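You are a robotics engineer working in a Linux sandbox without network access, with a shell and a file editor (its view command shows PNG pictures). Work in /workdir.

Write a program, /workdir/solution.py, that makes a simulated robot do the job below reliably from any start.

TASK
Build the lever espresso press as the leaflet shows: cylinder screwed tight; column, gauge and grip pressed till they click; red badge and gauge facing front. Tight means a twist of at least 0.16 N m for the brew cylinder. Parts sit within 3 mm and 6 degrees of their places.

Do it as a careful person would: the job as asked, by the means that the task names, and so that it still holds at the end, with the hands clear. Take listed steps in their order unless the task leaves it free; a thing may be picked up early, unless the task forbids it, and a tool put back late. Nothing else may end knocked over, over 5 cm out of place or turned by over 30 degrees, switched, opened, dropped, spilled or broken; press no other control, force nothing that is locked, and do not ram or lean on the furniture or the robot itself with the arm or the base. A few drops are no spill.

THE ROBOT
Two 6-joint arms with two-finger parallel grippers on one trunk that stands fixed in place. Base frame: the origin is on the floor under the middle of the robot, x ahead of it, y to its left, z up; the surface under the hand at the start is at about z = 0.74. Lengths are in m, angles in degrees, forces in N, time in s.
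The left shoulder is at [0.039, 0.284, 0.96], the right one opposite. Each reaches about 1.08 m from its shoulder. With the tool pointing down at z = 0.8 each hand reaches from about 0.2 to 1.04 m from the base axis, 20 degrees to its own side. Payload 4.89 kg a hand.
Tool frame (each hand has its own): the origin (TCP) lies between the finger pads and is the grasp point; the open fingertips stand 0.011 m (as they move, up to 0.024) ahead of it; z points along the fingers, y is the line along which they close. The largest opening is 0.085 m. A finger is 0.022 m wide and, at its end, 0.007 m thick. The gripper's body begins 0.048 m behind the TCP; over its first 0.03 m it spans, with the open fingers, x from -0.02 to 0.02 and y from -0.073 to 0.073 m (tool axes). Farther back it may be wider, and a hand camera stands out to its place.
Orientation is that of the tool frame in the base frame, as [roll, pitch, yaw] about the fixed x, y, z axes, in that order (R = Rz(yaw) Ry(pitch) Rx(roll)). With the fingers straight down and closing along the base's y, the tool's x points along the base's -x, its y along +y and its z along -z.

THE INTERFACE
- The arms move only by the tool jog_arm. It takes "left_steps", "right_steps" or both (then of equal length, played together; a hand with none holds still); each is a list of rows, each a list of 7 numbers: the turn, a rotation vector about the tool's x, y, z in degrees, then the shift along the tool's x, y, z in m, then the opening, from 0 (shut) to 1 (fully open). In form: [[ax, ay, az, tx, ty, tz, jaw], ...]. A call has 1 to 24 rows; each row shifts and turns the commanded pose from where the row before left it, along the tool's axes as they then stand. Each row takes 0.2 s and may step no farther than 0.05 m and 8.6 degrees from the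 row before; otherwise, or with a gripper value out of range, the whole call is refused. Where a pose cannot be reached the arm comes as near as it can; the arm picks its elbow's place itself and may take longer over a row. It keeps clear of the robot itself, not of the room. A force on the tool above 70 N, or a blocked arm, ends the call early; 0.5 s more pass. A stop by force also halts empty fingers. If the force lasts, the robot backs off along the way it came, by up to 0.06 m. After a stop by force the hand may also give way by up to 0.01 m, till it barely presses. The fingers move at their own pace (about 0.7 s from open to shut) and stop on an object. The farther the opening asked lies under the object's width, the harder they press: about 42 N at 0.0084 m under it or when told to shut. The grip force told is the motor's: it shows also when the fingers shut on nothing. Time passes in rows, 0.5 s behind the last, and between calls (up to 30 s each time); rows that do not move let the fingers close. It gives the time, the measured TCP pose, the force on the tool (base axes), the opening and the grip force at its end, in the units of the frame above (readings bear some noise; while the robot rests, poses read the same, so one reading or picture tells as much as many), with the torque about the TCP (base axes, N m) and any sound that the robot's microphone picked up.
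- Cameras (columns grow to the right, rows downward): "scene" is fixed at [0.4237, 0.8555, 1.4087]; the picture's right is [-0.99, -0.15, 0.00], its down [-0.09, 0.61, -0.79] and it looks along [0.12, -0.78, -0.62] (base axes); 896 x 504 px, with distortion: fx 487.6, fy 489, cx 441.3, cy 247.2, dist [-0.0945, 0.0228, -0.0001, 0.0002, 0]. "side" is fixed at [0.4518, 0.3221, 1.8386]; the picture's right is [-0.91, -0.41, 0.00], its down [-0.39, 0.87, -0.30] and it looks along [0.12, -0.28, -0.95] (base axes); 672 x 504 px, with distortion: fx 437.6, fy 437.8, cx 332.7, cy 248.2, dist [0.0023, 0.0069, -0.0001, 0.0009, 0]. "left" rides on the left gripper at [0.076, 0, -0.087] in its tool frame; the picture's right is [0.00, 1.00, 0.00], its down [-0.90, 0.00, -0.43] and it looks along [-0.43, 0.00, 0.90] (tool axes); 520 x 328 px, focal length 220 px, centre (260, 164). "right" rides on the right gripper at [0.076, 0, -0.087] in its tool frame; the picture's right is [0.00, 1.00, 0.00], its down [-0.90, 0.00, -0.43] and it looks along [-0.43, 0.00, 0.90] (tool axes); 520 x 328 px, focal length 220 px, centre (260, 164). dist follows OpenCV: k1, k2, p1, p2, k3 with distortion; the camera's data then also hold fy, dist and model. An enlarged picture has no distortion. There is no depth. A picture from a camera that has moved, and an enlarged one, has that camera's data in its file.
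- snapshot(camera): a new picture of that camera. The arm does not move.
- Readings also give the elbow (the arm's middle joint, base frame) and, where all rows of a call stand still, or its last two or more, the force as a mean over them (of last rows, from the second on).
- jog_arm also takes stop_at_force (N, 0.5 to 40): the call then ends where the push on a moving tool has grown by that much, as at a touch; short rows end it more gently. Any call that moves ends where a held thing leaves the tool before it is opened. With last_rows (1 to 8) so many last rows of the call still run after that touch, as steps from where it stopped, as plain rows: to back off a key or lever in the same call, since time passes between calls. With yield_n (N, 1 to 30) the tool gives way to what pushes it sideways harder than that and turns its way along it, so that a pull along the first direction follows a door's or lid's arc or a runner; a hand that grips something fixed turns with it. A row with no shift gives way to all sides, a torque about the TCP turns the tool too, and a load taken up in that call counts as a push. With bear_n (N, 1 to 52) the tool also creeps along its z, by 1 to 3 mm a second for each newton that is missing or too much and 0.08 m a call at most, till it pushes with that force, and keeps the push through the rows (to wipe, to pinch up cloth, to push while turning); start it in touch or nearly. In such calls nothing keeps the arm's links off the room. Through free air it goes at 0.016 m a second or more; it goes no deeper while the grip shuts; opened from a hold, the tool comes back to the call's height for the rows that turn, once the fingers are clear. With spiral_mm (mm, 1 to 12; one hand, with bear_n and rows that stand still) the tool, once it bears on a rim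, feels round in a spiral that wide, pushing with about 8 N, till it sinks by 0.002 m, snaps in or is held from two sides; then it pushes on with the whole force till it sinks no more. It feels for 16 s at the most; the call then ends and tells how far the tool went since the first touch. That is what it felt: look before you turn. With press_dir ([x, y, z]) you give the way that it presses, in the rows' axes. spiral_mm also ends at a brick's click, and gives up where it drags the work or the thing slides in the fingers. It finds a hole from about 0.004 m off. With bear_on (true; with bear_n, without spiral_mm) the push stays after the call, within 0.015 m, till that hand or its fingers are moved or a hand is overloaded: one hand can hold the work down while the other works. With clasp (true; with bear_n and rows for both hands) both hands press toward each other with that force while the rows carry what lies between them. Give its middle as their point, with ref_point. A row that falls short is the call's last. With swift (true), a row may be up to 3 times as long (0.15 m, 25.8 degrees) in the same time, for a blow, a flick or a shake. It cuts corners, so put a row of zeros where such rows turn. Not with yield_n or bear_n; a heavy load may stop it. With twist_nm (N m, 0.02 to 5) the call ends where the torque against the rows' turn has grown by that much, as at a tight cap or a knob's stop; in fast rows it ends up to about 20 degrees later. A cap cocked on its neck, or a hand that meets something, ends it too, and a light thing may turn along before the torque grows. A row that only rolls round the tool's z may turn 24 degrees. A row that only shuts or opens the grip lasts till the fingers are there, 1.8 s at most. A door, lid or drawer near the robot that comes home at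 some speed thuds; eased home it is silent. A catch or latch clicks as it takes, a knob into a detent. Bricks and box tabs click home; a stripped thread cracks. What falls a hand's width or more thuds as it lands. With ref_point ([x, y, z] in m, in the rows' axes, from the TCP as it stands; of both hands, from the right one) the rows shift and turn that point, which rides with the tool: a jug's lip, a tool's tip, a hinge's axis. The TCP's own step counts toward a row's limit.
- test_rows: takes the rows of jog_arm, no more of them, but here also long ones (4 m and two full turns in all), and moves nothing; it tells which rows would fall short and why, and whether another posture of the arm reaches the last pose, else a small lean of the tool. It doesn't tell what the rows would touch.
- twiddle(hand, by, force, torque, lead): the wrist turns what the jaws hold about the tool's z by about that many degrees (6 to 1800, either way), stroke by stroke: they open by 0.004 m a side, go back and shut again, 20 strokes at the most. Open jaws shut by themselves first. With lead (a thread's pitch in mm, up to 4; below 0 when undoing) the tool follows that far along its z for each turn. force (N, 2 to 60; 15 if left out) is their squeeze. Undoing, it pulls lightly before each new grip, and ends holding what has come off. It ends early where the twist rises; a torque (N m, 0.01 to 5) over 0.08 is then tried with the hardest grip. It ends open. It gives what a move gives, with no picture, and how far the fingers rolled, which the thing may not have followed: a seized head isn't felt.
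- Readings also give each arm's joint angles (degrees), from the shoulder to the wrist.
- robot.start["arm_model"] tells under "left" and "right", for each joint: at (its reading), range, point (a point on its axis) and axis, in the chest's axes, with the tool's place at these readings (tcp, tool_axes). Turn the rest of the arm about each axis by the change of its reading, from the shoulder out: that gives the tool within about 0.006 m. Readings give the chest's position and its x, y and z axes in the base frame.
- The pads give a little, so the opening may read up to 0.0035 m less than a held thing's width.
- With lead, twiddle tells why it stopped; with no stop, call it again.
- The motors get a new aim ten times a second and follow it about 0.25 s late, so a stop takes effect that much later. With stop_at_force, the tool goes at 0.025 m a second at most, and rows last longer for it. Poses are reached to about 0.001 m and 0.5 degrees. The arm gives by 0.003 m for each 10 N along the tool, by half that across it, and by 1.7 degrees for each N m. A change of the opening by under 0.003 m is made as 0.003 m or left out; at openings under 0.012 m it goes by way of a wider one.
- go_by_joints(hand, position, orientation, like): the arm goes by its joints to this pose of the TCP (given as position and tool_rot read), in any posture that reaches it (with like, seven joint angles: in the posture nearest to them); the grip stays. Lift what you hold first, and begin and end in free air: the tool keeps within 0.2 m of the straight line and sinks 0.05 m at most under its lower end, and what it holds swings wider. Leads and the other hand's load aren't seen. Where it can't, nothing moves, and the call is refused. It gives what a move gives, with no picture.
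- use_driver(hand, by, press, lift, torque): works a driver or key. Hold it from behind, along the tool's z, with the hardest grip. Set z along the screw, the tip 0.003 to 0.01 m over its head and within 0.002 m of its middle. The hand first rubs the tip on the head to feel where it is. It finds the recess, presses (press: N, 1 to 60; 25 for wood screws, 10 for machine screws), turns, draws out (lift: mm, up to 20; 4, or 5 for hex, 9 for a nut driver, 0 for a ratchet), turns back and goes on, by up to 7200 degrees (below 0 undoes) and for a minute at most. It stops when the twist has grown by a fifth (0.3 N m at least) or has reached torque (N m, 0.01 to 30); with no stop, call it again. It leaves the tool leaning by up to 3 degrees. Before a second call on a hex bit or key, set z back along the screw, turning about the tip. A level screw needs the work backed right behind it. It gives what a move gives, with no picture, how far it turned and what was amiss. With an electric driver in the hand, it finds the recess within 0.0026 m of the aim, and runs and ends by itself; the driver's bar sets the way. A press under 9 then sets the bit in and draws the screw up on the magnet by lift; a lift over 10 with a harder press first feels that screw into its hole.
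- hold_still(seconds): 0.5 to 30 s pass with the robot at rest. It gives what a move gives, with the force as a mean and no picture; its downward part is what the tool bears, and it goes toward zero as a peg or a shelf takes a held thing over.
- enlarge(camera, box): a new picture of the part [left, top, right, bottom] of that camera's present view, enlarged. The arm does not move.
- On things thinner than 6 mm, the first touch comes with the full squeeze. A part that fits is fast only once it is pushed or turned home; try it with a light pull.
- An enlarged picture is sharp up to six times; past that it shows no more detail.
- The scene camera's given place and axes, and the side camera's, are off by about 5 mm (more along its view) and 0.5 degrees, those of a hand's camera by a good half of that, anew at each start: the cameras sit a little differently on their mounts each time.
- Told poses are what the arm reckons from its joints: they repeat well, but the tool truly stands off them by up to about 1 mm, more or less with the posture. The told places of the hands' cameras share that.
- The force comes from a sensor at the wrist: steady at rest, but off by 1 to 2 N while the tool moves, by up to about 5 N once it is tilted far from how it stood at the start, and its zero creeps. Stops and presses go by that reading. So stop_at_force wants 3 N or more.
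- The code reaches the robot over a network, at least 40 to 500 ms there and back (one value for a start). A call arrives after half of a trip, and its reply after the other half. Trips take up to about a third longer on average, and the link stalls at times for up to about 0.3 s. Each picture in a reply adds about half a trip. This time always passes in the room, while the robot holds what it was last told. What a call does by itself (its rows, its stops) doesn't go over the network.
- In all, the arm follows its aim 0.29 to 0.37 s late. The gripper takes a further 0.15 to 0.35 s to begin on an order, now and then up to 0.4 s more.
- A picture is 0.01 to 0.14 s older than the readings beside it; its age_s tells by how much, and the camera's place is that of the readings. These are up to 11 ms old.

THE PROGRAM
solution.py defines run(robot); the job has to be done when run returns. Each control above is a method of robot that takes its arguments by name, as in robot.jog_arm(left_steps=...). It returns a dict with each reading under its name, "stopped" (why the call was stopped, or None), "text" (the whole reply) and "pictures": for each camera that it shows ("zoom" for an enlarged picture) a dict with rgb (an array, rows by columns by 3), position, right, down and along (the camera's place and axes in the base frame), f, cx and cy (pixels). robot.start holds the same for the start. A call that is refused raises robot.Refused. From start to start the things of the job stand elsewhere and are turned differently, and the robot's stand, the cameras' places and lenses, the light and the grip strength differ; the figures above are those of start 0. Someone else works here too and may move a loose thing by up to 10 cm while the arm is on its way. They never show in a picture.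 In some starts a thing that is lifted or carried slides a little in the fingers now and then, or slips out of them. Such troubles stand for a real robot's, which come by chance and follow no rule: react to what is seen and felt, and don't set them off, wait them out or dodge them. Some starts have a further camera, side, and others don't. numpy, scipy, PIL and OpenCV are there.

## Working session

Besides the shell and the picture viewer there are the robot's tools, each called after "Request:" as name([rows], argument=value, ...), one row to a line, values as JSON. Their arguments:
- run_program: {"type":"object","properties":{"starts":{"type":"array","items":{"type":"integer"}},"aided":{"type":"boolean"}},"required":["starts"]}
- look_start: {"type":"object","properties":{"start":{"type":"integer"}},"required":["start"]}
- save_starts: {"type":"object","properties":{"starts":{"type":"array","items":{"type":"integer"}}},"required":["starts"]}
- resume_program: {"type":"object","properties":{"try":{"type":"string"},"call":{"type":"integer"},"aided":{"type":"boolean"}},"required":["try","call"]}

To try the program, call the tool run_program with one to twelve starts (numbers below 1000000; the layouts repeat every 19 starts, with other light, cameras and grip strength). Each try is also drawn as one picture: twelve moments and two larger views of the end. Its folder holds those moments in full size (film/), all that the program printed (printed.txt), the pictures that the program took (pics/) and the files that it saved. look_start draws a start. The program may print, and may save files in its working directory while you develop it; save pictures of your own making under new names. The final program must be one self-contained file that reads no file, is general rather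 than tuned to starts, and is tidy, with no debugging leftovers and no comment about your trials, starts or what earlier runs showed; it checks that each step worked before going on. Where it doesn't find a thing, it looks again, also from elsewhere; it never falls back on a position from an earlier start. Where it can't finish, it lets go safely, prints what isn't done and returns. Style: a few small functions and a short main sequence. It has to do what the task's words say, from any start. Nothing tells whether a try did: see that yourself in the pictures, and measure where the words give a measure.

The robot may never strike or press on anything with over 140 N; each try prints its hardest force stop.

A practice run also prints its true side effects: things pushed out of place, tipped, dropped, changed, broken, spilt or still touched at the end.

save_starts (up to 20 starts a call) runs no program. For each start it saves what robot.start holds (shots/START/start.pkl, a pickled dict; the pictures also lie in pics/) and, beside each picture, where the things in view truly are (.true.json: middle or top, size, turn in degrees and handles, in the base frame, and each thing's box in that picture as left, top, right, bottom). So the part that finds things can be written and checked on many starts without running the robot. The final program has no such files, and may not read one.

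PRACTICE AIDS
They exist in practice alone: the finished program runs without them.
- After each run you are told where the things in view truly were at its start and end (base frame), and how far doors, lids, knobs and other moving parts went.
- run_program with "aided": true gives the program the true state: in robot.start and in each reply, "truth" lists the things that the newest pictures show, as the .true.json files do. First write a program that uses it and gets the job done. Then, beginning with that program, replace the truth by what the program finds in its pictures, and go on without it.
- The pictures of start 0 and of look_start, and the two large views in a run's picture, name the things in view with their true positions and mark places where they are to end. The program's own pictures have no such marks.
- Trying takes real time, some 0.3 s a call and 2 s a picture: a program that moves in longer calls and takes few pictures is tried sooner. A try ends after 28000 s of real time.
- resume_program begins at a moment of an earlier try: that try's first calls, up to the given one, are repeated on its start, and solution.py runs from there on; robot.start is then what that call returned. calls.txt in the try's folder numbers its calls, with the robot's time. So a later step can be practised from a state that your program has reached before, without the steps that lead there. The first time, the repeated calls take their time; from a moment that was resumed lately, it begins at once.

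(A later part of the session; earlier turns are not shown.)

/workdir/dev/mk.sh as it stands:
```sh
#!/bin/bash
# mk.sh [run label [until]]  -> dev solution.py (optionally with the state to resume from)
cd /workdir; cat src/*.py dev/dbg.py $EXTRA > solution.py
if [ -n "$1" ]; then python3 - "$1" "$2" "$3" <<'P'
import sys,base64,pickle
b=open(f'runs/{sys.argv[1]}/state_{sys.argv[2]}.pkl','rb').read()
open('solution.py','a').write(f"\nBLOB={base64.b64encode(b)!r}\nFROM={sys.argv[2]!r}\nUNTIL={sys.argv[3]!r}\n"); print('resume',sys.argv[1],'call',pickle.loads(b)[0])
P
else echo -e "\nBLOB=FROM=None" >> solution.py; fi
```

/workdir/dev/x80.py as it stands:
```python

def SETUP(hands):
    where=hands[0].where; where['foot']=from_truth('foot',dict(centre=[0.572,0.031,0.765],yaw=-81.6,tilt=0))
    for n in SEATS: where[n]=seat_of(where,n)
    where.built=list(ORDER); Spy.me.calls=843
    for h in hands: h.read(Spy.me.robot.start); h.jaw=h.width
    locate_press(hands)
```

```bash
cd /workdir && sed -i 's/h.jaw=h.width/h.jaw=min(h.width,85)/' dev/x80.py && EXTRA=dev/x80.py bash dev/mk.sh 054_start80 foot && cat src/i_main.py dev/dbg.py && diff -r bak/src_046 src
```

```text
resume 054_start80 call 56


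# ---------------------------------------------------------------- the job

def build_up_to(hands, last):
    """Does the steps that are open up to this one. After trouble it begins anew from what is seen then."""
    where, troubles = hands[0].where, []
    while len(troubles) < 10 and troubles.count(NotFound) < 3:
        try:
            if troubles:
                draw_back(hands)
            if troubles and where.built:
                locate_press(hands)
            for name in ORDER[:ORDER.index(last) + 1]:
                if name not in where.built:
                    assemble(hands, name)
            return
        except MISHAPS as trouble:
            if not isinstance(trouble, Trouble): traceback.print_exc()  #D
            print(f'Trouble: {trouble}.')
            troubles.append(type(trouble))
    raise Trouble(f'gave up after {len(troubles)} tries')


def review(hands):
    """Looks again at the parts that only stand on the foot, from the top down, and opens the steps of knocked ones."""
    where = hands[0].where
    for name in ('beaker', 'grate', 'pan'):
        views = views_of(hands, middle_of(where, name), 0.06, 2, 0.24, (70, 58), name)
        if not views or sits_right(views, where, name):
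            return
        print(f'Trouble: the {name} has been knocked.')
        where.built.remove(name)


def clear_off(hands):
    """Puts down what is still held, and takes the hands away."""
    draw_back(hands)
    for hand in hands:
        with suppress(Trouble):
            if hand.held and not put_aside(hands, hand.held):
                hand.slide(pose(Z * (TABLE - hand.tool[2, 3])) @ hand.tool, step=0.01, stop_at_force=8)
                let_go(hand)
    for hand in hands:
        with suppress(Trouble):
            hand.park()


def run(robot):
    robot = Spy(robot)  #D
    where = Scene()
    hands = Hand(robot, 'left', where), Hand(robot, 'right', where)
    hands[0].other, hands[1].other = hands[::-1]
    try:
        if BLOB: resume(hands)  #D
        else:  #D
            explore(hands); report(hands)  #D
        #F explore(hands)
        for name in ORDER:
            if name == UNTIL: raise Trouble('until')  #D
            if name not in where.built: save(hands, name)  #D
            build_up_to(hands, name)
        save(hands, 'review')  #D
        review(hands)
        build_up_to(hands, ORDER[-1])
        print('The press is built.')
    except (*MISHAPS, robot.Refused) as trouble:
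        if str(trouble) != 'until': traceback.print_exc()  #D
        print(f'Stopped: {trouble}. Not done: {", ".join(loose_parts(where)) or "the last look at the beaker"}.')
    except Exception: traceback.print_exc()  #D
    dump(robot)  #D
    clear_off(hands)


# ---- dev helpers
import pickle, time, os, traceback
np.set_printoptions(suppress=True,precision=2,linewidth=180)
TRUE={'foot':'press foot','pan':'drip pan','grate':'drip grate','beaker':'enamel beaker','column':'column','arm':'brew arm','basket':'press basket','plate':'shower plate','cylinder':'brew cylinder','sleeve':'heat sleeve','piston':'piston','gauge':'pressure gauge','lever':'lever','pin':'hinge pin','grip':'lever grip','frame board':'frame board','lever board':'lever board','leaflet':'press leaflet'}
NAME={v:k for k,v in TRUE.items()}
def from_truth(n,t):
    R=turn(Z,t['yaw'])@turn(X,t['tilt'])
    return pose(np.array(t['centre'])-R[:3,:3]@SHAPES[n].middle,R[:3,:3])
class Spy:
    """records pictures + truth"""
    me=None
    def __init__(s,robot):
        s.robot=robot; s.start=robot.start; s.Refused=robot.Refused; s.truth={}; s.log=[]; s.state={}; s.tag='explore'; s.calls=0; s.scenes=[]; s.note(robot.start); Spy.me=s
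    def note(s,r):
        for t in r.get('truth') or []:
            if t['name'] in NAME: s.truth[NAME[t['name']]]=t
        s.state.update({k:v for k,v in r.items() if k.startswith(('left_','right_','clock'))})
    def __getattr__(s,name):
        def call(**kw):
            s.calls+=1
            r=getattr(s.robot,name)(**kw); s.note(r)
            if name in('enlarge','snapshot'):
                s.log=s.log[-1:]; s.log.append(dict(tag=s.tag,hand=kw['camera'],picture=list(r['pictures'].values())[0],state=dict(s.state),truth={NAME[t['name']]:t for t in r.get('truth') or [] if t['name'] in NAME}))
            else:
                said=[l for l in r['text'].split('\n') if not l.startswith(('left_','right_','clock','chest')) and 'joints allow' not in l]
                if any(w in l for l in said for w in('sound','click','thud','crack','heard')): print(f'   [{s.calls}] SOUND',[l[:150] for l in said if 'heard' in l])
            return r
        return call
def draw(view, where, names, scale=1, gamma=0.75):
    im = cv2.resize((255 * (view.rgb / 255.) ** gamma).astype(np.uint8), None, fx=scale, fy=scale, interpolation=cv2.INTER_CUBIC)
    if names:
        uv = (view.pixels(apply(inv(view.camera), visible_edges(view, where, names)[:, :3])) + 0.5) * scale - 0.5
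        for u, v in uv:
            if abs(u) < 5000 and abs(v) < 5000: cv2.circle(im, (int(u * 16), int(v * 16)), 12, (255, 0, 255), -1, cv2.LINE_AA, 4)
    return im
def LOG(msg,views=(),names=(),before=None,text=None):
    s=Spy.me
    if s is None: return
    if views:
        where=views[0].hand.where; n=names[0]
        s.scenes.append(dict(tag=s.tag,msg=msg,call=s.calls,names=list(names),built=list(where.built),where=dict(where),truth=dict(s.truth),views=[dict(hand=v.hand.name,rgb=v.rgb,f=v.f,centre=v.centre,told=v.told,mount=v.hand.mount,grippers=[(g.width,T) for g,T in v.grippers],table_colour=v.hand.table_colour) for v in views]))
        if before is not None:
            D=inv(before)@where[n]
            msg+=f' moved {apply(D,SHAPES[n].middle)*1000-SHAPES[n].middle*1000} {Rotation.from_matrix(D[:3,:3]).as_rotvec(degrees=True)}'
        if n in s.truth and s.log and n in s.log[-1]['truth']: msg+=f' vs truth {np.round((apply(where[n],SHAPES[n].middle)-s.truth[n]["centre"])*1000,1)} tilt {s.truth[n]["tilt"]}'
        cv2.imwrite(f'v{s.calls:04d}_{s.tag}_{msg.split()[0]}.jpg',np.hstack([draw(v,where,[m for m in names if m in where]) for v in views[:3]])[...,::-1])
    if text: msg+=' '+' | '.join(l.split('; the commanded')[0].replace('the force on the tool changed by as much as was asked','force') for l in text['text'].split('\n') if l and not l.startswith(('left_','right_','clock','chest')) and 'joints allow' not in l)[:200]
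    print(f'[{s.calls}] {s.tag}: {msg}',flush=True)
def two_hands(robot):
    where=Scene()
    L,R=Hand(robot,'left',where),Hand(robot,'right',where); L.other,R.other=R,L
    return where,L,R
def replay(log):
    class Rb: start=log[0]['state']
    where,L,R=two_hands(Rb); views=[]
    for e in log:
        L.read(e['state']); R.read(e['state'])
        v=View(e['picture'],L if e['hand']=='left' else R); v.tag=e['tag']; v.truth=e['truth']; views.append(v)
    return where,L,R,views
KEEP=('jaw','mount','held','grasp','girth','table_colour','tool','width','force')
def save(hands,label):
    s=Spy.me; s.tag=label; pickle.dump((s.calls,dict(hands[0].where),[{k:getattr(h,k) for k in KEEP} for h in hands],s.state,s.truth),open(f'state_{label}.pkl','wb'))
    print(f'[{s.calls}] == {label} clock {s.state["clock"]:.0f} cpu {time.process_time():.0f}',flush=True)
def resume(hands):
    import base64
    robot=Spy.me; calls,w,hs,state,truth=pickle.loads(base64.b64decode(BLOB)); robot.calls=calls; robot.state=dict(state); robot.truth=truth
    hands[0].where.update(w)
    for h,d in zip(hands,hs): h.__dict__.update(d)
    hands[0].where.built=ORDER[:ORDER.index(FROM)] if FROM in ORDER else list(ORDER)
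    if 'SETUP' in globals(): SETUP(hands)
def report(hands):
    where=hands[0].where
    for n,t in Spy.me.truth.items():
        if n in SHAPES and norm(middle_of(where,n)[:2]-t['centre'][:2])>.012: print('WRONG',n,middle_of(where,n),t['centre'])
def dump(robot):
    for sc in robot.scenes:
        for v in sc['views']: v['rgb']=cv2.imencode('.png',v['rgb'])[1]
    pickle.dump(robot.scenes,open('scenes.pkl','wb')); robot.scenes=[]
    print(f'[{robot.calls}] == end clock {robot.state["clock"]:.0f} cpu {time.process_time():.0f}')
UNTIL=None
_g=gripper
@lru_cache(None)
def gripper(width):
    g=_g(width); g.width=width; return g
class Cam: pass
def scene_views(sc):
    out=[]; cams={}; W=Scene(); W.update(sc['where']); W.built=sc.get('built',ORDER[:ORDER.index(sc['tag'])] if sc['tag'] in ORDER else []); sc['where']=W
    for d in sc['views']:
        c=cams.setdefault(d['hand'],Cam()); c.name=d['hand']; c.mount=d['mount']; c.table_colour=d['table_colour']; c.where=W; c.other=c; c.width=85; c.tool=np.eye(4)
        v=View(dict(rgb=d['rgb'] if d['rgb'].ndim==3 else cv2.imdecode(d['rgb'],1),f=d['f'],cx=d['centre'][0]+.5,cy=d['centre'][1]+.5,position=d['told'][:3,3],down=d['told'][:3,1],along=d['told'][:3,2]),c)
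        v.grippers=[(gripper(w),T) for w,T in d['grippers']]; out.append(v)
    return out
diff -r bak/src_046/f_plan.py src/f_plan.py
61c61,62
<              + [((x, 0, 7), Y, 79.7, 1, OVERHEAD, 2) for x in (-15, 15)],
---
>              + [((x, 0, 7), Y, 79.7, 1, OVERHEAD, 2) for x in (-15, 15)]
>              + [((0, s * y, z), X, 56, 0, (-60 * s,), z - 13) for s, y, z in product((-1, 1), (13, 22.5), (15, 16))],
diff -r bak/src_046/i_main.py src/i_main.py
25,26c25,26
< def review_beaker(hands):
<     """Looks again at the beaker, which only stands there, and opens its step anew if it has been knocked."""
---
> def review(hands):
>     """Looks again at the parts that only stand on the foot, from the top down, and opens the steps of knocked ones."""
28,30c28,33
<     views = views_of(hands, middle_of(where, 'beaker'), 0.06, 2, 0.24, (70, 58), 'beaker')
<     if views and not sits_right(views, where, 'beaker'):
<         where.built.remove('beaker')
---
>     for name in ('beaker', 'grate', 'pan'):
>         views = views_of(hands, middle_of(where, name), 0.06, 2, 0.24, (70, 58), name)
>         if not views or sits_right(views, where, name):
>             return
>         print(f'Trouble: the {name} has been knocked.')
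>         where.built.remove(name)
61c64
<         review_beaker(hands)
---
>         review(hands)
```

Request:
resume_program(try="049_start80", call=843, aided=true)

```text
start 80: the program ran to its end; ended at 1880 s after 105 calls; force stops 0; side effects: none; picture: runs/057_start80/film.png
truly, at the start (base frame, m): press foot middle [0.657, 0.007, 0.765], turned -114.0 degrees; drip pan middle [0.509, 0.359, 0.757], turned 49.0 degrees; drip grate middle [0.638, 0.294, 0.753], turned 141.0 degrees; enamel beaker middle [0.54, 0.201, 0.774], turned -141.0 degrees; brew arm middle [0.797, 0.221, 0.766], turned -39.0 degrees; press basket middle [0.514, -0.175, 0.764], turned 16.0 degrees; shower plate middle [0.552, -0.241, 0.753], turned -89.0 degrees; heat sleeve middle [0.643, -0.175, 0.764], turned 172.0 degrees; piston middle [0.64, -0.244, 0.782], turned -89.0 degrees; lever middle [0.71, -0.226, 0.759], turned 1.0 degrees; hinge pin middle [0.764, -0.299, 0.758], turned -179.0 degrees; column middle [0.738, 0.362, 0.766], turned 151.0 degrees; brew cylinder middle [0.597, -0.33, 0.777], turned 131.0 degrees; pressure gauge middle [0.805, -0.357, 0.756], turned 66.0 degrees; lever grip middle [0.761, -0.178, 0.762], turned 1.0 degrees; frame board middle [0.646, 0.314, 0.757], turned -82.0 degrees
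truly, at the end (base frame, m): press foot middle [0.572, 0.031, 0.765], turned -82.0 degrees; drip pan middle [0.555, 0.029, 0.766], turned 98.0 degrees; drip grate middle [0.555, 0.022, 0.773], turned 98.0 degrees; enamel beaker middle [0.555, 0.028, 0.803], turned -68.0 degrees; brew arm middle [0.588, 0.017, 0.869], turned -81.0 degrees; press basket middle [0.554, 0.028, 0.858], turned 57.0 degrees; heat sleeve middle [0.554, 0.028, 0.897], turned 163.0 degrees; piston middle [0.554, 0.028, 0.911], turned -54.0 degrees; lever middle [0.561, 0.029, 0.953], turned -82.0 degrees; hinge pin middle [0.63, 0.03, 0.955], turned 19.0 degrees; column middle [0.629, 0.039, 0.863], turned -81.0 degrees; brew cylinder middle [0.554, 0.028, 0.893], turned -1.0 degrees; pressure gauge middle [0.563, -0.027, 0.892], turned -81.0 degrees; lever grip middle [0.48, 0.017, 0.951], turned -81.0 degrees; frame board middle [0.646, 0.314, 0.757], turned -82.0 degrees; lever board middle [0.652, -0.243, 0.749], turned -89.0 degrees
[851] explore: inspect 0.69 0.68 moved [-0.32  0.23 -0.01] [-0.    0.   -0.13] vs truth [ 0.2  0.4 -0. ] tilt 0
[851] == review clock 1672 cpu 4
[857] review: check [0.2  0.52] moved [2.97 3.95 6.14] [ 0.94  1.35 -0.09] vs truth [  35.2 -122.5   39.3] tilt 169
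Trouble: the beaker has been knocked.
[866] review: check [0.51 0.73] moved [ 2.79 -0.75  0.68] [-1.69 -1.44 -1.65] vs truth [-0.5  3.  -1.8] tilt 6
[870] review: inspect 0.40 0.09 moved [-17.79  10.55 -37.34] [  5.81  -7.64 131.28] vs truth [  38.7 -101.    -4.2] tilt 169
[874] review: inspect 0.27 0.32 moved [ 27.92   4.78 -31.74] [  1.27 -13.35   8.47] vs truth [  39.2 -148.6    9.6] tilt 169
[882] review: wide vs truth [  31.3 -120.8   40.8] tilt 169
[882] review: spot [0.53 0.14 0.76]
[888] review: inspect 0.66 0.76 moved [ 0.99 12.57  5.05] [-150.6    80.59  -10.29] vs truth [0.4 0.3 0.2] tilt 169
[892] review: inspect 0.67 0.79 moved [ 0.23  0.47 -0.05] [-0.04  0.03 14.34] vs truth [ 0.5 -0.2  0.2] tilt 169
[892] review: plan left(11,54) right(51,73)
[895] review: pre-grasp 0.55 moved [-0.12  0.09  0.75] [ 0.42  0.01 -0.02] vs truth [ 0.4 -0.1 -0.6] tilt 169
[898] review: width 49.7 of 52 force [0.  0.2 1.3]
[908] review: pre-grasp 0.63 moved [-0.12  0.07 -0.38] [0.14 0.07 0.04] vs truth [ 0.4  0.1 -0.1] tilt 126
[911] review: width 51.7 of 51.5 force [-2.1 -0.7  2.5]
[924] review: line up [0.41 0.56] moved [2.08 1.98 1.09] [0.14 0.91 0.15] vs truth [-0.8  1.1  1.6] tilt 2
[931] review: line up [0.62 0.48] moved [-0.84 -0.69 -0.88] [ 0.08 -0.4  -0.05] vs truth [ 0.2 -0.1 -0.1] tilt 2
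[937] review: advance left -0.2 [-1.  -1.8  0.1]
[942] review: check [0.62 0.54] moved [-0.27  0.07 -1.19] [-2.   -1.47  0.2 ] vs truth [-0.  -0.4 -0.4] tilt 0
The press is built.
[942] == end clock 1858 cpu 27
```

```bash
cd /workdir && cat src/b_parts.py src/g_look.py
```

```text
# ---------------------------------------------------------------- the things (mm; x right, y back, z up as built)

TABLE, BOARD = 0.74, 0.749
SHAPES = {
    'foot': Shape(slab('green', 60, 92.5, 18, 4),
                  loft('green', [(23.2, 21.2, 18), (23.2, 21.2, 50), (15.3, 13.3, 50), (15.3, 13.3, 18)], (0, 57.5, 0)),
                  loft('green', [(31.4, 43.5, 18), (31.4, 43.5, 22.7), (28.9, 40.9, 22.7), (28.9, 40.9, 18)],
                       (0, -17.5, 0))),
    'pan': Shape(slab('black', 28, 40, 16, 1, (25.6, 37.7, 16), (25.6, 37.7, 2.2), (0, 0, 2.2))),
    'grate': Shape(*[box('steel', 27.8, 2.35, 5.1, 9, (0, 9.375 * i, 0)) for i in range(-4, 5)],
                   *[box('steel', 1.4, 35.5, 0, 5.1, (x, 0, 0)) for x in (-22.7, 22.7)]),
    'beaker': Shape(rod('yellow', [(18.1, 0), (20.7, 3.7), (26, 15.4), (26, 50.3), (23, 50.3), (23, 15.4), (17, 3.8)])),
    'column': Shape(box('steel', 14.9, 12.8, 0, 186), box('black', 19.8, 17.8, 86, 93.8),
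                    *[box('steel', 4.3, 12.8, 186, 210, (x, 0, 0)) for x in (-10.6, 10.6)],
                    box('steel', 6.3, 1.4, 186, 210, (0, 11.4, 0)), box('red', 9, 0.3, 48, 76, (0, -13, 0)),
                    *[rod('black', [(3.3, x - 4.3), (3.3, x + 4.3)], (0, 0, 198), X) for x in (-10.6, 10.6)]),
    'arm': Shape(loft('green', [(21.1, 19.2, 0), (21.1, 19.2, 34), (15.3, 13.3, 34), (15.3, 13.3, 0)], (0, 75, 0)),
                 loft('green', [(32.5, 0), (32.5, 20), (29.7, 20), (29.7, 13.2), (21.4, 13.2), (21.4, 0)]),
                 box('green', 11.8, 13, 0, 13.9, (0, 43, 0)), box('green', 17, 7.8, 0, 10.7, (47.7, 0, 0)),
                 loft('brass', [(8, 10.7), (8, 20), (4.2, 20), (3.3, 10.7)], (56, 0, 0))),
    'basket': Shape(rod('steel', [(20.6, 0), (20.6, 22), (24.7, 22), (24.7, 31), (18, 31), (18, 4)])),
    'plate': Shape(rod('brass', [(16.7, 0), (16.7, 5), (23.6, 5), (23.6, 9)])),
    'cylinder': Shape(loft('copper', [(28.7, 0), (28.7, 17), (25.6, 17), (25.6, 55), (24.6, 56), (20.6, 56),
                                      (19.6, 55), (19.6, 0)])),
    'sleeve': Shape(loft('black', [(29.5, 0), (29.5, 30), (26.1, 30), (26.1, 0)])),
    'piston': Shape(rod('black', [(19.1, 0), (19.1, 13), (7.4, 13), (7.4, 64), (6.5, 65)]),
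                    *[loft('red', [(19.15, z), (19.15, z + 2.2)]) for z in (3.2, 7.4)]),
    'gauge': Shape(rod('steel', [(2.9, 0), (2.9, 8), (7, 8), (7, 20)]),
                   rod('steel', [(19.1, -9), (20.1, -8), (20.1, 8), (19.1, 9)], (0, 0, 38), Y)),
    'lever': Shape(box('steel', 5.8, 9.6, 0, 119.5), rod('steel', [(4.85, 119.5), (4.85, 157), (4, 158)]),
                   rod('black', [(3.3, -5.8), (3.3, 5.8)], (0, 0, 9.5), X)),
    'pin': Shape(rod('brass', [(8.9, 0), (8.9, 15.5)]), rod('steel', [(3, 15.5), (3, 42.6), (2.2, 43.4)])),
    'grip': Shape(rod('brown', [(5.4, 39), (5.8, 0), (12.9, 0), (12.9, 75), (10.3, 79.4)])),
    'frame board': Shape(box('board', 130, 140, 0, 9),
                         loft('board', [(21, 19, 9), (21, 19, 34), (15.5, 13.5, 34), (15.5, 13.5, 9)], (-80, 75, 0)),
                         spacing=4 * MM),
    'lever board': Shape(box('board', 130, 140, 0, 9),
                         loft('board', [(9.5, 9), (9.5, 19), (3.3, 19), (3.3, 9)], (88.5, -2, 0)),
                         *[box('board', length, 1.3, 9, 12, (x, 110.5 + side * y, 0))
                           for x, y, length in ((72, 10.7, 9), (-63, 13.8, 36)) for side in (-1, 1)], spacing=4 * MM),
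}
# What is only kept clear of: the table with the walls and shelf round it, and the leaning sheet.
BULK = {
    'table': Shape(box('wall', 50, 900, -700, 900, (650, 0, 0)), box('wall', 900, 50, -700, 900, (0, 450, 0)),
                   box('wall', 900, 150, 660, 900, (0, 260, 0)), box('wall', 900, 400, -30, 0), spacing=0.1),
    'leaflet': Shape(*[box('paper', 220, 104 - 0.28 * z, z, z + 25, (0, 98 + 0.28 * z, 0)) for z in range(0, 275, 25)],
                     spacing=0.1),
}
BOARDS = ('frame board', 'lever board')  # from left to right
ROUND = ('beaker', 'basket', 'plate', 'cylinder', 'sleeve', 'piston', 'pin', 'grip')
TWOFOLD = ('pan', 'grate', 'lever')
# Which of its axes may point up while a thing lies loose, in the order in which the things are sought.
RESTS = {'foot': [Z], 'arm': [Z, Y / 6 - Z, X, -X - Y / 2], 'beaker': [Z, Y, -Z], 'cylinder': [Z, Y - Z / 12, -Z],
         'column': [Y, -Y, X, -X], 'grate': [Z, -Z], 'pan': [Z, -Z, X], 'grip': [Y, Z, -Z], 'lever': [Y, X],
         'basket': [Z, Y + Z / 6, -Z], 'sleeve': [Z, Y], 'plate': [Z, -Z], 'piston': [Z, Y - Z / 5],
         'gauge': [Y, -Y, X + Z / 2, -Z], 'pin': [Y, Z]}
# The dial and the badge: what tells the front of these two parts from their back.
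FACES = {'gauge': np.array([(x, -9.1, 38 + z) for x, z in np.mgrid[-17:17:0.7, -17:17:0.7].reshape(2, -1).T
                            if np.hypot(x, z) < 17]),
         'column': np.mgrid[-6:6:0.5, -13.4:-13, 52:72:0.5].reshape(3, -1).T}
LETTERING = np.linspace((-22, -77, 18), (22, -77, 18), 12) * MM  # on the foot
# Mean and spread of log(red / green), log(blue / green) and log brightness, against the table's.
COLOURS = {'wood': (0.09, -0.04, 0.1, 0.04, 0.05, 0.25), 'board': (-0.17, 0.23, 0.15, 0.03, 0.04, 0.25),
           'steel': (-0.09, 0.18, 0.45, 0.05, 0.06, 0.45), 'black': (-0.08, 0.18, -0.75, 0.07, 0.07, 0.3),
           'green': (-0.5, -0.02, -0.1, 0.16, 0.1, 0.4), 'yellow': (0.07, -0.9, 0.05, 0.1, 0.45, 0.4),
           'brass': (0.1, -0.65, 0.15, 0.13, 0.2, 0.5), 'brown': (0.23, -0.05, -0.35, 0.08, 0.1, 0.3),
           'copper': (0.4, -0.2, -0.25, 0.15, 0.15, 0.5), 'red': (0.8, -0.1, -0.6, 0.33, 0.25, 0.55),
           'floor': (0.02, 0.02, -0.45, 0.03, 0.04, 0.4)}


def fingertip(width):
    """How far (mm) the fingertips stand ahead of the tool's origin at this opening (mm)."""
    return np.sqrt(57.15 ** 2 - (width / 2 - 5) ** 2) - 32


@lru_cache(None)
def gripper(width):
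    tip, w = fingertip(width), width / 2
    fingers = [solid for s in (-1, 1) for solid in (
        box('black', 11, 3.5, tip - 37.5, tip, (0, s * (w + 3.5), 0)),
        box('black', 8, 3, tip - 40, tip - 7, (0, s * (w + 10), 0)),
        box('black', 15, 16, -50, tip - 39, (0, s * (w + 17), 0)),
        box('black', 15, 15, -60, tip - 52, (0, s * (43 + width / 5), 0)))]
    return Shape(*fingers, box('black', 21, 65 + width / 7, -100, -49), rod('black', [(42, -200), (42, -100)]),
                 box('black', 14, 17, -124, -82, (-43, 0, 0)), box('black', 32, 18, -122, -80, (69, 0, 0)),
                 spacing=3.1 * MM)


# ---------------------------------------------------------------- looking round

def survey(hands):
    """Pictures of the whole table from above."""
    views = []
    for hand in hands[::-1]:
        hand.park()
    for hand in (hand for hand in hands if not hand.held):
        lanes = (0.42, 0.15) if hand.side > 0 else (-0.35, -0.1)
        hand.jaw = 85
        stops = [(x, y, ahead) for y, order in zip(lanes, (1, -1))
                 for x, ahead in ((0.3, 0.1), (0.5, 0.1), (0.7, 0.1), (0.7, 0.3))[::order]]
        for x, y, ahead in stops:
            eye = np.array([x, y, 1.18])
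            hand.slide(aim(eye, eye + (ahead, 0, -0.44)), still=2)
            views.append(View(hand.robot.enlarge(camera=hand.name, box=[87, 20, 433, 238])['pictures']['zoom'], hand))
        hand.park()
        pixels = np.vstack([view.rgb.reshape(-1, 3)[::50] for view in views if view.hand is hand])
        hand.table_colour = np.median(np.log(pixels + 4.0), 0)
    return views


def calibrate(hands, views):
    """Learns how the cameras truly sit on the hands, by looking at the foot with the wrists turned in three ways."""
    where, close = hands[0].where, []
    for hand in hands:
        for up, distance, count in ((Y, 0.22, 1), (X, 0.36, 2), (-Y, 0.22, 1)):
            close += look(hand, middle_of(where, 'foot'), 0.11, count, distance, ups=(up,))
        hand.park()
    fit(views + close, where, [[name] for name in ('foot', *BOARDS)], (16, 10, 6, 3, 2, 1), FLAT, (0.6, 4), True)


def explore(hands):
    """Finds everything on the table, with a closer look at what did not show well."""
    where, views = hands[0].where, survey(hands)
    find_furniture(views, where)
    calibrate(hands, views)
    doubtful = find_parts(views, where, list(RESTS)[1:])
    LOG(f'doubtful {doubtful}')  #D
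    for name in doubtful:
        with suppress(*MISHAPS):  # it is sought again when its turn comes
            locate(hands, name)


def views_of(hands, centre, radius, count, distance, slants=(25, 38, 12), name=None):
    """Views of a place by the nearer of the empty hands, and by the other where that one does not get there."""
    views = []
    for hand in sorted(hands, key=lambda hand: abs(centre[1] - 0.3 * hand.side)):
        if len(views) < count and not hand.held:
            if not hand.other.held:
                hand.other.park()
            views += look(hand, centre, radius, count - len(views), distance, slants, name=name)
    return views


def inspect(hands, name):
    """Looks for a part close to where it is thought to be, till two looks agree. Tells whether it showed."""
    where = hands[0].where
    first, count = where[name], 3 if name in ('pin', 'grip') else 2
    for _ in range(3):
        before = where[name]
        views = views_of(hands, middle_of(where, name), SHAPES[name].radius + 0.015, count, 0.3, (25, 38, 12, 55), name)
        share, colours = find_near(views, where, name) if views else (0, 0)
        LOG(f'inspect {share:.2f} {colours:.2f}', views, [name], before)  #D
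        if share < 0.5 or colours < 0.15:
            break
        if max(np.divide(offset(name, before, where[name]), (0.012, 25))) < 1:
            return True
    where[name] = first
    return False


def locate(hands, name):
    """Finds a part where it was seen last, else in the mouth of its seat, else round about, else anywhere."""
    where = hands[0].where
    last, centre = where[name], middle_of(where, name) * (1, 1, 0) + Z * BOARD
    for T in [last, *part_way_in(where, name)[-1:]]:
        where[name] = T
        if inspect(hands, name):
            return
    for radius in (0.2, None, 0.28, None):
        views = views_of(hands, centre, radius, 3, 0.38) if radius else survey(hands)
        LOG('wide', views, [name])  #D
        for spot in strange_spots(views, where, name) if views else ():
            LOG(f'spot {spot}')  #D
            where[name] = pose(spot * (1, 1, 0)) @ resting(name, RESTS[name][0], TABLE)
            if inspect(hands, name):
                return
        if views and not radius:
            unheld = set(loose_parts(where)) - {hand.held for hand in hands}
            find_parts(views, where, [other for other in RESTS if other in unheld | {name}])
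            if inspect(hands, name):
                return
    where[name] = last
    raise NotFound(f'the {name} was not found')


def locate_press(hands):
    """Finds the foot anew; what has been built on it has moved with it."""
    where = hands[0].where
    before = where['foot']
    locate(hands, 'foot')
    where.update({name: where['foot'] @ inv(before) @ where[name] for name in where.built[1:]})


def regard(hand):
    """Measures anew how the held part sits in the fingers. Tells whether it showed."""
    where, name = hand.where, hand.held
    before, centre, radius = where[name], middle_of(where, name), SHAPES[name].radius + 0.02
    views = look(hand.other, centre, radius, 2, 0.3, (70, 58, 45), name=name) + [shoot(hand, centre, radius)]
    starts = [hand.tool @ shift(z=z) @ turn(Y, a) @ hand.grasp for z in (0, 10, -10, -20) for a in range(-45, 46, 15)]
    best_fit(views, where, name, starts)
    share = polish(views, where, name)[0]
    LOG(f'regard {share:.2f}', views, [name], before)  #D
    if share < 0.45:
        where[name] = before
    hand.grasp = inv(hand.tool) @ where[name]
    return share >= 0.45


def fit_both(views, where, name, reaches):
    """Fits a part and the press, which can only slide on the table. Tells whether both showed as they should."""
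    before, press = dict(where), [other for other in where.built if other != name]
    groups, doubts = [[name], press], [(3, 3, 3, 3, 3, 3), (0.01, 0.01, 0.3, 0.5, 0.5, 0.02)]
    if name == 'grip':  # the lever has play in its fork
        groups, doubts = [*groups, [press.pop(press.index('lever'))]], [*doubts, (0.1, 0.5, 1.5, 0.5, 1, 0.5)]
    shares = fit(views, where, groups, reaches, doubts, (0.15, 0.5))[0]
    LOG(f'{"check" if reaches[0] == 5 else "line up"} {shares}', views, [name, *where.built], before[name])  #D
    if min(shares[:2]) < 0.4 or back_to_front(views, where, name):
        where.update(before)
        return False
    return True
```

```bash
cd /workdir && cat src/h_act.py
```

```text
# ---------------------------------------------------------------- handling

def close_in(hand, name, hold, tool, helpers=()):
    """Comes up to a part, looks at it once more and takes hold of it."""
    where = hand.where
    where.tried[hold] += 1
    hand.set_jaw(hold.width + SPREAD)
    hand.go(tool @ shift(z=-40), still=2)
    before, views = where[name], [shoot(h, tool[:3, 3], 0.045) for h in (hand, *helpers)]
    share = fit(views, where, [[name]], (4, 2, 1), (1, 1, 1, 1.5, 1.5, 1.5))[0][0]
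    LOG(f'pre-grasp {share:.2f}', views, [name], before)  #D
    if share < 0.4 or back_to_front(views, where, name):
        where[name] = before
        raise Trouble(f'the {name} is not where it was')
    tool = where[name] @ inv(before) @ tool
    hand.slide(tool @ shift(z=-32))
    if not hand.slide(tool, step=0.006, stop_at_force=6, still=1)['stopped']:
        hand.settle(tool, 0.6 * MM)
    else:  #D
        LOG(f'touched {gap(hand.tool, tool)}')  #D
    if gap(hand.tool, tool)[0] > 3 * MM:
        raise Trouble(f'the fingers did not get to the {name}')
    hand.set_jaw(0)
    LOG(f'width {hand.width:.1f} of {hold.width} force {hand.force}')  #D
    if not -4.5 < hand.width - hold.width < 2:
        raise Trouble(f'the fingers missed the {name}')
    hand.held, hand.grasp, hand.girth, hand.setbacks = name, inv(tool) @ where[name], hand.width, 0


def lift(hand, goal):
    """Draws the held part off its seat if it is there, else takes it off the table and towards the goal."""
    where, name, seat = hand.where, hand.held, SEATS.get(hand.held)
    if near_seat(where, name):
        hand.slide(back_by(where, name, seat.depth + seat.hover - left_to_go(where, name)) @ hand.tool, step=0.005)
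    elif apply(where[name], SHAPES[name].hull)[:, 2].min() < BOARD + 0.03:
        hand.jog(low_way(hand, goal))


def let_go(hand):
    """Opens the fingers, if they are shut on anything, and draws back."""
    hand.held = None
    if hand.jaw == 0 and hand.width > 2:
        hand.set_jaw(hand.width + SPREAD + 2)
    hand.slide(hand.tool @ shift(z=-40), step=0.015)


def fetch(legs, name):
    """Picks a part up, and passes it on where the plan says so. Returns the last leg."""
    LOG('plan ' + ' '.join(f'{l.hand.name}({angle((l.hand.tool if l.start is None else l.start)[:3,2],-Z):.0f},{angle(l.end[:3,2],-Z):.0f})' for l in legs))  #D
    hand, hold, start, end = legs[0]
    hand.other.park(start, start @ shift(z=-100))
    if not hand.held:
        close_in(hand, name, hold, start)
        lift(hand, end)
    for leg in legs[1:]:
        hand.go(end)
        close_in(leg.hand, name, leg.hold, leg.start, [hand])
        let_go(hand)
        hand.park()
    return legs[-1]


def set_down(leg):
    leg.hand.go(shift(z=15) @ leg.end)
    leg.hand.slide(shift(z=-6) @ leg.end, step=0.005, stop_at_force=12 if leg.hand.held == 'foot' else 5)
    let_go(leg.hand)


def find(hands, name):
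    """Brings what is known of a part up to date. What is held is put down, unless its grasp is worth another try."""
    for hand in hands:
        hand.setbacks += 1
        if hand.held and regard(hand) and hand.held == name and hand.setbacks < 3:
            return
        if hand.held and not put_aside(hands, hand.held):
            raise Trouble(f'no place to put the {hand.held} down')
    locate(hands, name)


def put_aside(hands, name, onward=False):
    """Lays a part on a free place; with `onward`, on one from which it can be taken to its seat."""
    where = hands[0].where
    for place in free_places(where, name):
        legs = plan(hands, name, shift(z=3) @ place, False)
        if legs and (not onward or plan(hands, name, drop_off(where, name), name in SEATS, place)):
            set_down(fetch(legs, name))
            return True
    return False


def clear_away(hands, name):
    find(hands, name)
    if not put_aside(hands, name):
        raise Trouble(f'the {name} is in the way')


def take(hands, name):
    """Gets a part into a hand, held so that it can go to its place. Makes room first where that is needed."""
    where = hands[0].where
    for _ in range(4):
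        if legs := plan(hands, name, drop_off(where, name), name in SEATS):
            return fetch(legs, name)
        if not put_aside(hands, name, onward=True):
            points = apply(where[name], SHAPES[name].hull)
            room, neighbour = min([(room_between(where, points, other), other) for other in loose_parts(where, name)],
                                  default=(1, None))
            if room > 0.04:
                break
            clear_away(hands, neighbour)
        find(hands, name)
    raise Trouble(f'no way to handle the {name}')


def draw_back(hands):
    """Gets the hands, and what they hold, out of touch with other things."""
    for hand in sorted(hands, key=lambda hand: bool(hand.held)):
        with suppress(Trouble):
            if hand.held and not hand.where.fast:
                lift(hand, hand.tool)
            elif (hand.jaw < hand.width - 2
                  or -0.5 < clearance(hand.side, hand.tool, hand.width, hand.obstacles()) < 0.012):
                let_go(hand)


# ---------------------------------------------------------------- putting parts in

def line_up(hand, name, end):
    """Brings the held part just before its seat, by what both cameras show of the two."""
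    where, seat, watcher = hand.where, SEATS[name], hand.other
    hover = back_by(where, name, seat.depth + seat.hover - seat.drop)
    if name == 'beaker' and near_seat(where, name):  # it is only to be shifted, maybe with the brew arm right above it
        end = nearest_seat(where, name) @ inv(hand.grasp)
        hand.slide(hover @ end, step=0.005, still=2, stop_at_force=6)
    else:
        hand.go(hover @ end, still=2)
    reserved = [arm_blocks(hand.side, end @ shift(z=-back), hand.width) for back in (0, 40)]
    stand(watcher, mouth(where, name), 0.05, 0.24, (70, 58), reserved=reserved)
    for reaches in ((6, 3, 1.5, 0.8), (2, 1, 0.6), (2, 1, 0.6)):
        views = [shoot(hand, mouth(where, name), 0.06), shoot(watcher, mouth(where, name), 0.045)]
        if not fit_both(views, where, name, reaches):
            raise Trouble(f'the {name} or its seat is not where it should be')
        hand.grasp = inv(hand.tool) @ where[name]
        end = back_by(where, name, seat.drop) @ nearest_seat(where, name) @ inv(hand.grasp)
        if clearance(hand.side, end, hand.width, hand.obstacles()) < -1.5 * MM:
            raise Trouble(f'the {name} has slid too far in the fingers')
        goal = back_by(where, name, seat.depth + 4 - seat.drop) @ end
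        done = gap(hand.tool, goal)[0] < 2 * MM
        if hand.slide(goal, step=0.005, still=2, stop_at_force=8)['stopped']:
            raise Trouble(f'the {name} met something before its seat')
        hand.settle(goal)
        if done:
            return


def push(hand, way, force, **how):
    reply = hand.jog([], still=4, bear_n=force, press_dir=(way @ hand.tool[:3, :3]).tolist(), **how)  #D
    #F hand.jog([], still=4, bear_n=force, press_dir=(way @ hand.tool[:3, :3]).tolist(), **how)
    if how: LOG('felt', text=reply)  #D


def insert(hand, name):
    """Slides the held part in, slowly at both ends; where it catches, pushes lightly and feels for the hole."""
    where, seat = hand.where, SEATS[name]
    way, end, caught = way_in(where, name), seat.drop or -2, []
    while True:
        for stop, step in ((max(seat.depth - 5, end), 1), (seat.short + 4, 4), (end, 1)):
            if (distance := left_to_go(where, name) - stop) > 1:
                goal = pose(way * distance * MM) @ hand.tool
                if hand.slide(goal, step * MM, stop_at_force=3 + step / 2, still=1)['stopped']:
                    break
        LOG(f'advance left {left_to_go(where, name):.1f} {hand.force}')  #D
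        caught.append(left := left_to_go(where, name))
        repeats = sum(before < left + 1.5 for before in caught)
        if left <= seat.short:
            return
        if repeats > 2:
            if name == 'pin' and 12 < left < 21:  # it is through the fork's cheek, so the lever lies amiss
                where.built.remove('lever')
            raise Trouble(f'the {name} did not go in')
        push(hand, way, 5)
        now = left_to_go(where, name)
        LOG(f'push left {now:.1f} {hand.force}')  #D
        # A spiral would drag the press about if the part were already in, so it is only for one that has not given way.
        if now > max(seat.short, left - 10) and (repeats > 1 or now > min(8, seat.depth - 4)):
            push(hand, way, 5, spiral_mm=3)
            LOG(f'spiral left {left_to_go(where, name):.1f} {hand.force}')  #D


def bear_down(hand):
    """Presses downward, harder and harder, till it clicks."""
    for force in (15, 28, 40, 50):
        if not hand.where.fast:
            push(hand, -Z, force)
            LOG(f'bear {force} z {hand.tool[2, 3] / MM:.1f} force {hand.force}')  #D


def easiest(hand, poses, jaw=0):
    """The easiest of these poses that are free for a hand."""
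    blocks = hand.obstacles()
    tool = cheapest([(strain(hand.side, T), T) for T in poses],
                    lambda T: 0 if clearance(hand.side, T, jaw, blocks) > 1.5 * MM else np.inf)[1]
    if tool is None:
        raise Trouble(f'no room for the {hand.name} hand')
    return tool


def press_column(hand):
    """Presses on the fork with shut fingers."""
    hand.other.park()
    top = hand.where['column'] @ shift(z=210 + 4 + fingertip(0))
    tool = easiest(hand, [top @ turn(Z, a) @ DOWN for a in (0, 180)])
    hand.go(shift(z=15) @ tool)
    hand.set_jaw(0)
    hand.slide(tool, still=1)
    hand.settle(tool, 0.7 * MM)
    hand.slide(shift(z=-8) @ tool, step=0.004, stop_at_force=4)
    bear_down(hand)
    let_go(hand)


def stroke(hand, middle, degrees, step, torque):
    """Takes the cylinder anew and turns it clockwise about the middle pose. Tells whether the twist rose so much."""
    start = middle @ turn(Z, -degrees / 2)
    hand.set_jaw(62)
    hand.slide(start, step=0.015, still=1)
    hand.settle(start, 0.6 * MM)
    hand.set_jaw(0)
    if abs(hand.width - 50) > 4:
        raise Trouble('the fingers missed the cylinder')
    m0 = hand.moment  #D
    reply = hand.jog([hand.tool @ turn(Z, a) for a in np.arange(step, degrees + 0.1, step)], bear_n=4, twist_nm=torque)
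    LOG(f'stroke {gap(start, hand.tool)[1]:.0f} z {hand.tool[2, 3] / MM:.1f} force {hand.force} moment {m0} {hand.moment}', text=reply)  #D
    return 'torque' in (reply['stopped'] or '')


def screw(hand):
    """Turns the cylinder briskly till it meets its gasket, then slowly till it is tight."""
    hand.other.park()
    top = seat_of(hand.where, 'cylinder') @ shift(z=31 + fingertip(51))
    middle = easiest(hand, [top @ turn(Z, a) @ DOWN for a in (90, -90)], 62)
    hand.set_jaw(62)
    hand.go(middle @ shift(z=-40) @ turn(Z, -45))
    if not (any(stroke(hand, middle, 90, 5, 0.1) for _ in range(14))
            and any(stroke(hand, middle, 36, 1.5, 0.25) for _ in range(4))):
        raise Trouble('the cylinder did not come tight')
    hand.where.fast = True
    let_go(hand)


def move_both(hands, shifts):
    """Shifts both hands at once (base frame, m)."""
    reply = hands[0].robot.jog_arm(**{hand.name + '_steps': hand.rows([pose(by) @ hand.tool], 1)
                                      for hand, by in zip(hands, shifts)})
    for hand in hands:
        hand.read(reply)


def braces(where):
    """The tool's poses with its shut fingertips just behind the column's top."""
    tips = where['column'] @ shift(0, 12.8 + 11 + 4, 190)
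    return [tips @ turn(Y, roll) @ turn(X, -lean) @ turn(Z, spin) @ shift(z=fingertip(0)) @ DOWN
            for roll, lean, spin in product((0, -20, 20, -35, 35), (0, 10, 20, 30), (90, -90))]


def squeeze_grip(hand):
    """Presses the grip on till it clicks, while the other hand backs the column with its shut fingers."""
    where, other = hand.where, hand.other
    x, y, _ = apply(inv(where['column']), middle_of(where, 'grip'))
    straight = where['column'] @ turn(Z, np.degrees(np.arctan(x / y))) @ inv(where['column'])
    hand.slide(straight @ hand.tool, step=MM, still=1)
    where['lever'] = straight @ where['lever']
    tool, way = easiest(other, braces(where)), -where['lever'][:3, 2]
    other.set_jaw(0)
    other.go(pose(way * 15 * MM) @ tool)
    other.slide(tool, still=1)
    other.slide(pose(-way * 6 * MM) @ tool, step=MM, stop_at_force=2)
    free = hand.force
    for _ in range(24):
        if not where.fast and (free - hand.force) @ way < 52:
            move_both((hand, other), (way * MM, -way * MM))
            LOG(f'squeeze left {left_to_go(where, "grip"):.1f} {hand.force} {other.force}')  #D
    move_both((hand, other), [h.force @ way * way * 0.15 * MM for h in (hand, other)])
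    LOG(f'relax {hand.force} {other.force}')  #D
    other.slide(pose(way * 20 * MM) @ other.tool, step=0.005)


def sits_right(views, where, name):
    where[name] = nearest_seat(where, name)
    return fit_both(views, where, name, (5, 3, 1.5, 0.8)) and in_place(where, name)


def check(hand, name):
    """Looks whether the part that this hand has let go of sits in its place."""
    where = hand.where
    centre, radius = apply(seat_of(where, name), SHAPES[name].middle), SHAPES[name].radius + 0.02
    views = [shoot(hand, centre, radius), *look(hand.other, centre, radius, 1, 0.24, (70, 58, 45), name=name)]
    if not sits_right(views, where, name):
        raise Trouble(f'the {name} does not sit right')
    if name in ('pan', 'column'):  # their sockets tell their poses better than the pictures do
        where[name] = nearest_seat(where, name)


def bring(hands, name):
    """Takes a part and puts it into its place."""
    leg = take(hands, name)
    hand = leg.hand
    if name == 'foot':
        set_down(leg)
        return locate(hands, name)
    line_up(hand, name, leg.end)
    insert(hand, name)
    if name == 'lever':  # against the back of the fork, where the holes meet
        hand.slide(pose(hand.where[name][:3, 2] * -4 * MM) @ hand.tool, step=0.5 * MM, stop_at_force=2.5, still=1)
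        LOG(f'backed {apply(inv(seat_of(hand.where, name)), hand.where[name][:3, 3]) / MM} {hand.force}')  #D
    if name == 'gauge':
        bear_down(hand)
    if name == 'grip' and not hand.where.fast:
        squeeze_grip(hand)
    let_go(hand)


def assemble(hands, name):
    """Does what is left to do of one step of the leaflet, and makes sure of it."""
    where = hands[0].where
    find(hands, name)
    if not where.fast:
        for other in in_the_way(where, name):
            clear_away(hands, other)
            find(hands, name)
        short = {'column': 5, 'cylinder': 6}.get(name, 0)
        there = name not in ('gauge', 'lever', 'grip') and in_place(where, name, short)
        if not there or any(hand.held for hand in hands):
            bring(hands, name)
    hand = min(hands, key=lambda hand: norm(hand.tool[:3, 3] - middle_of(where, name)))
    if name in ('column', 'cylinder') and not where.fast:
        (press_column if name == 'column' else screw)(hand)
    if name in ('column', 'gauge', 'grip') and not where.fast:
        raise Trouble(f'the {name} has not clicked')
    if name != 'foot':
        check(hand, name)
    where.built.append(name)
    where.fast = False
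```

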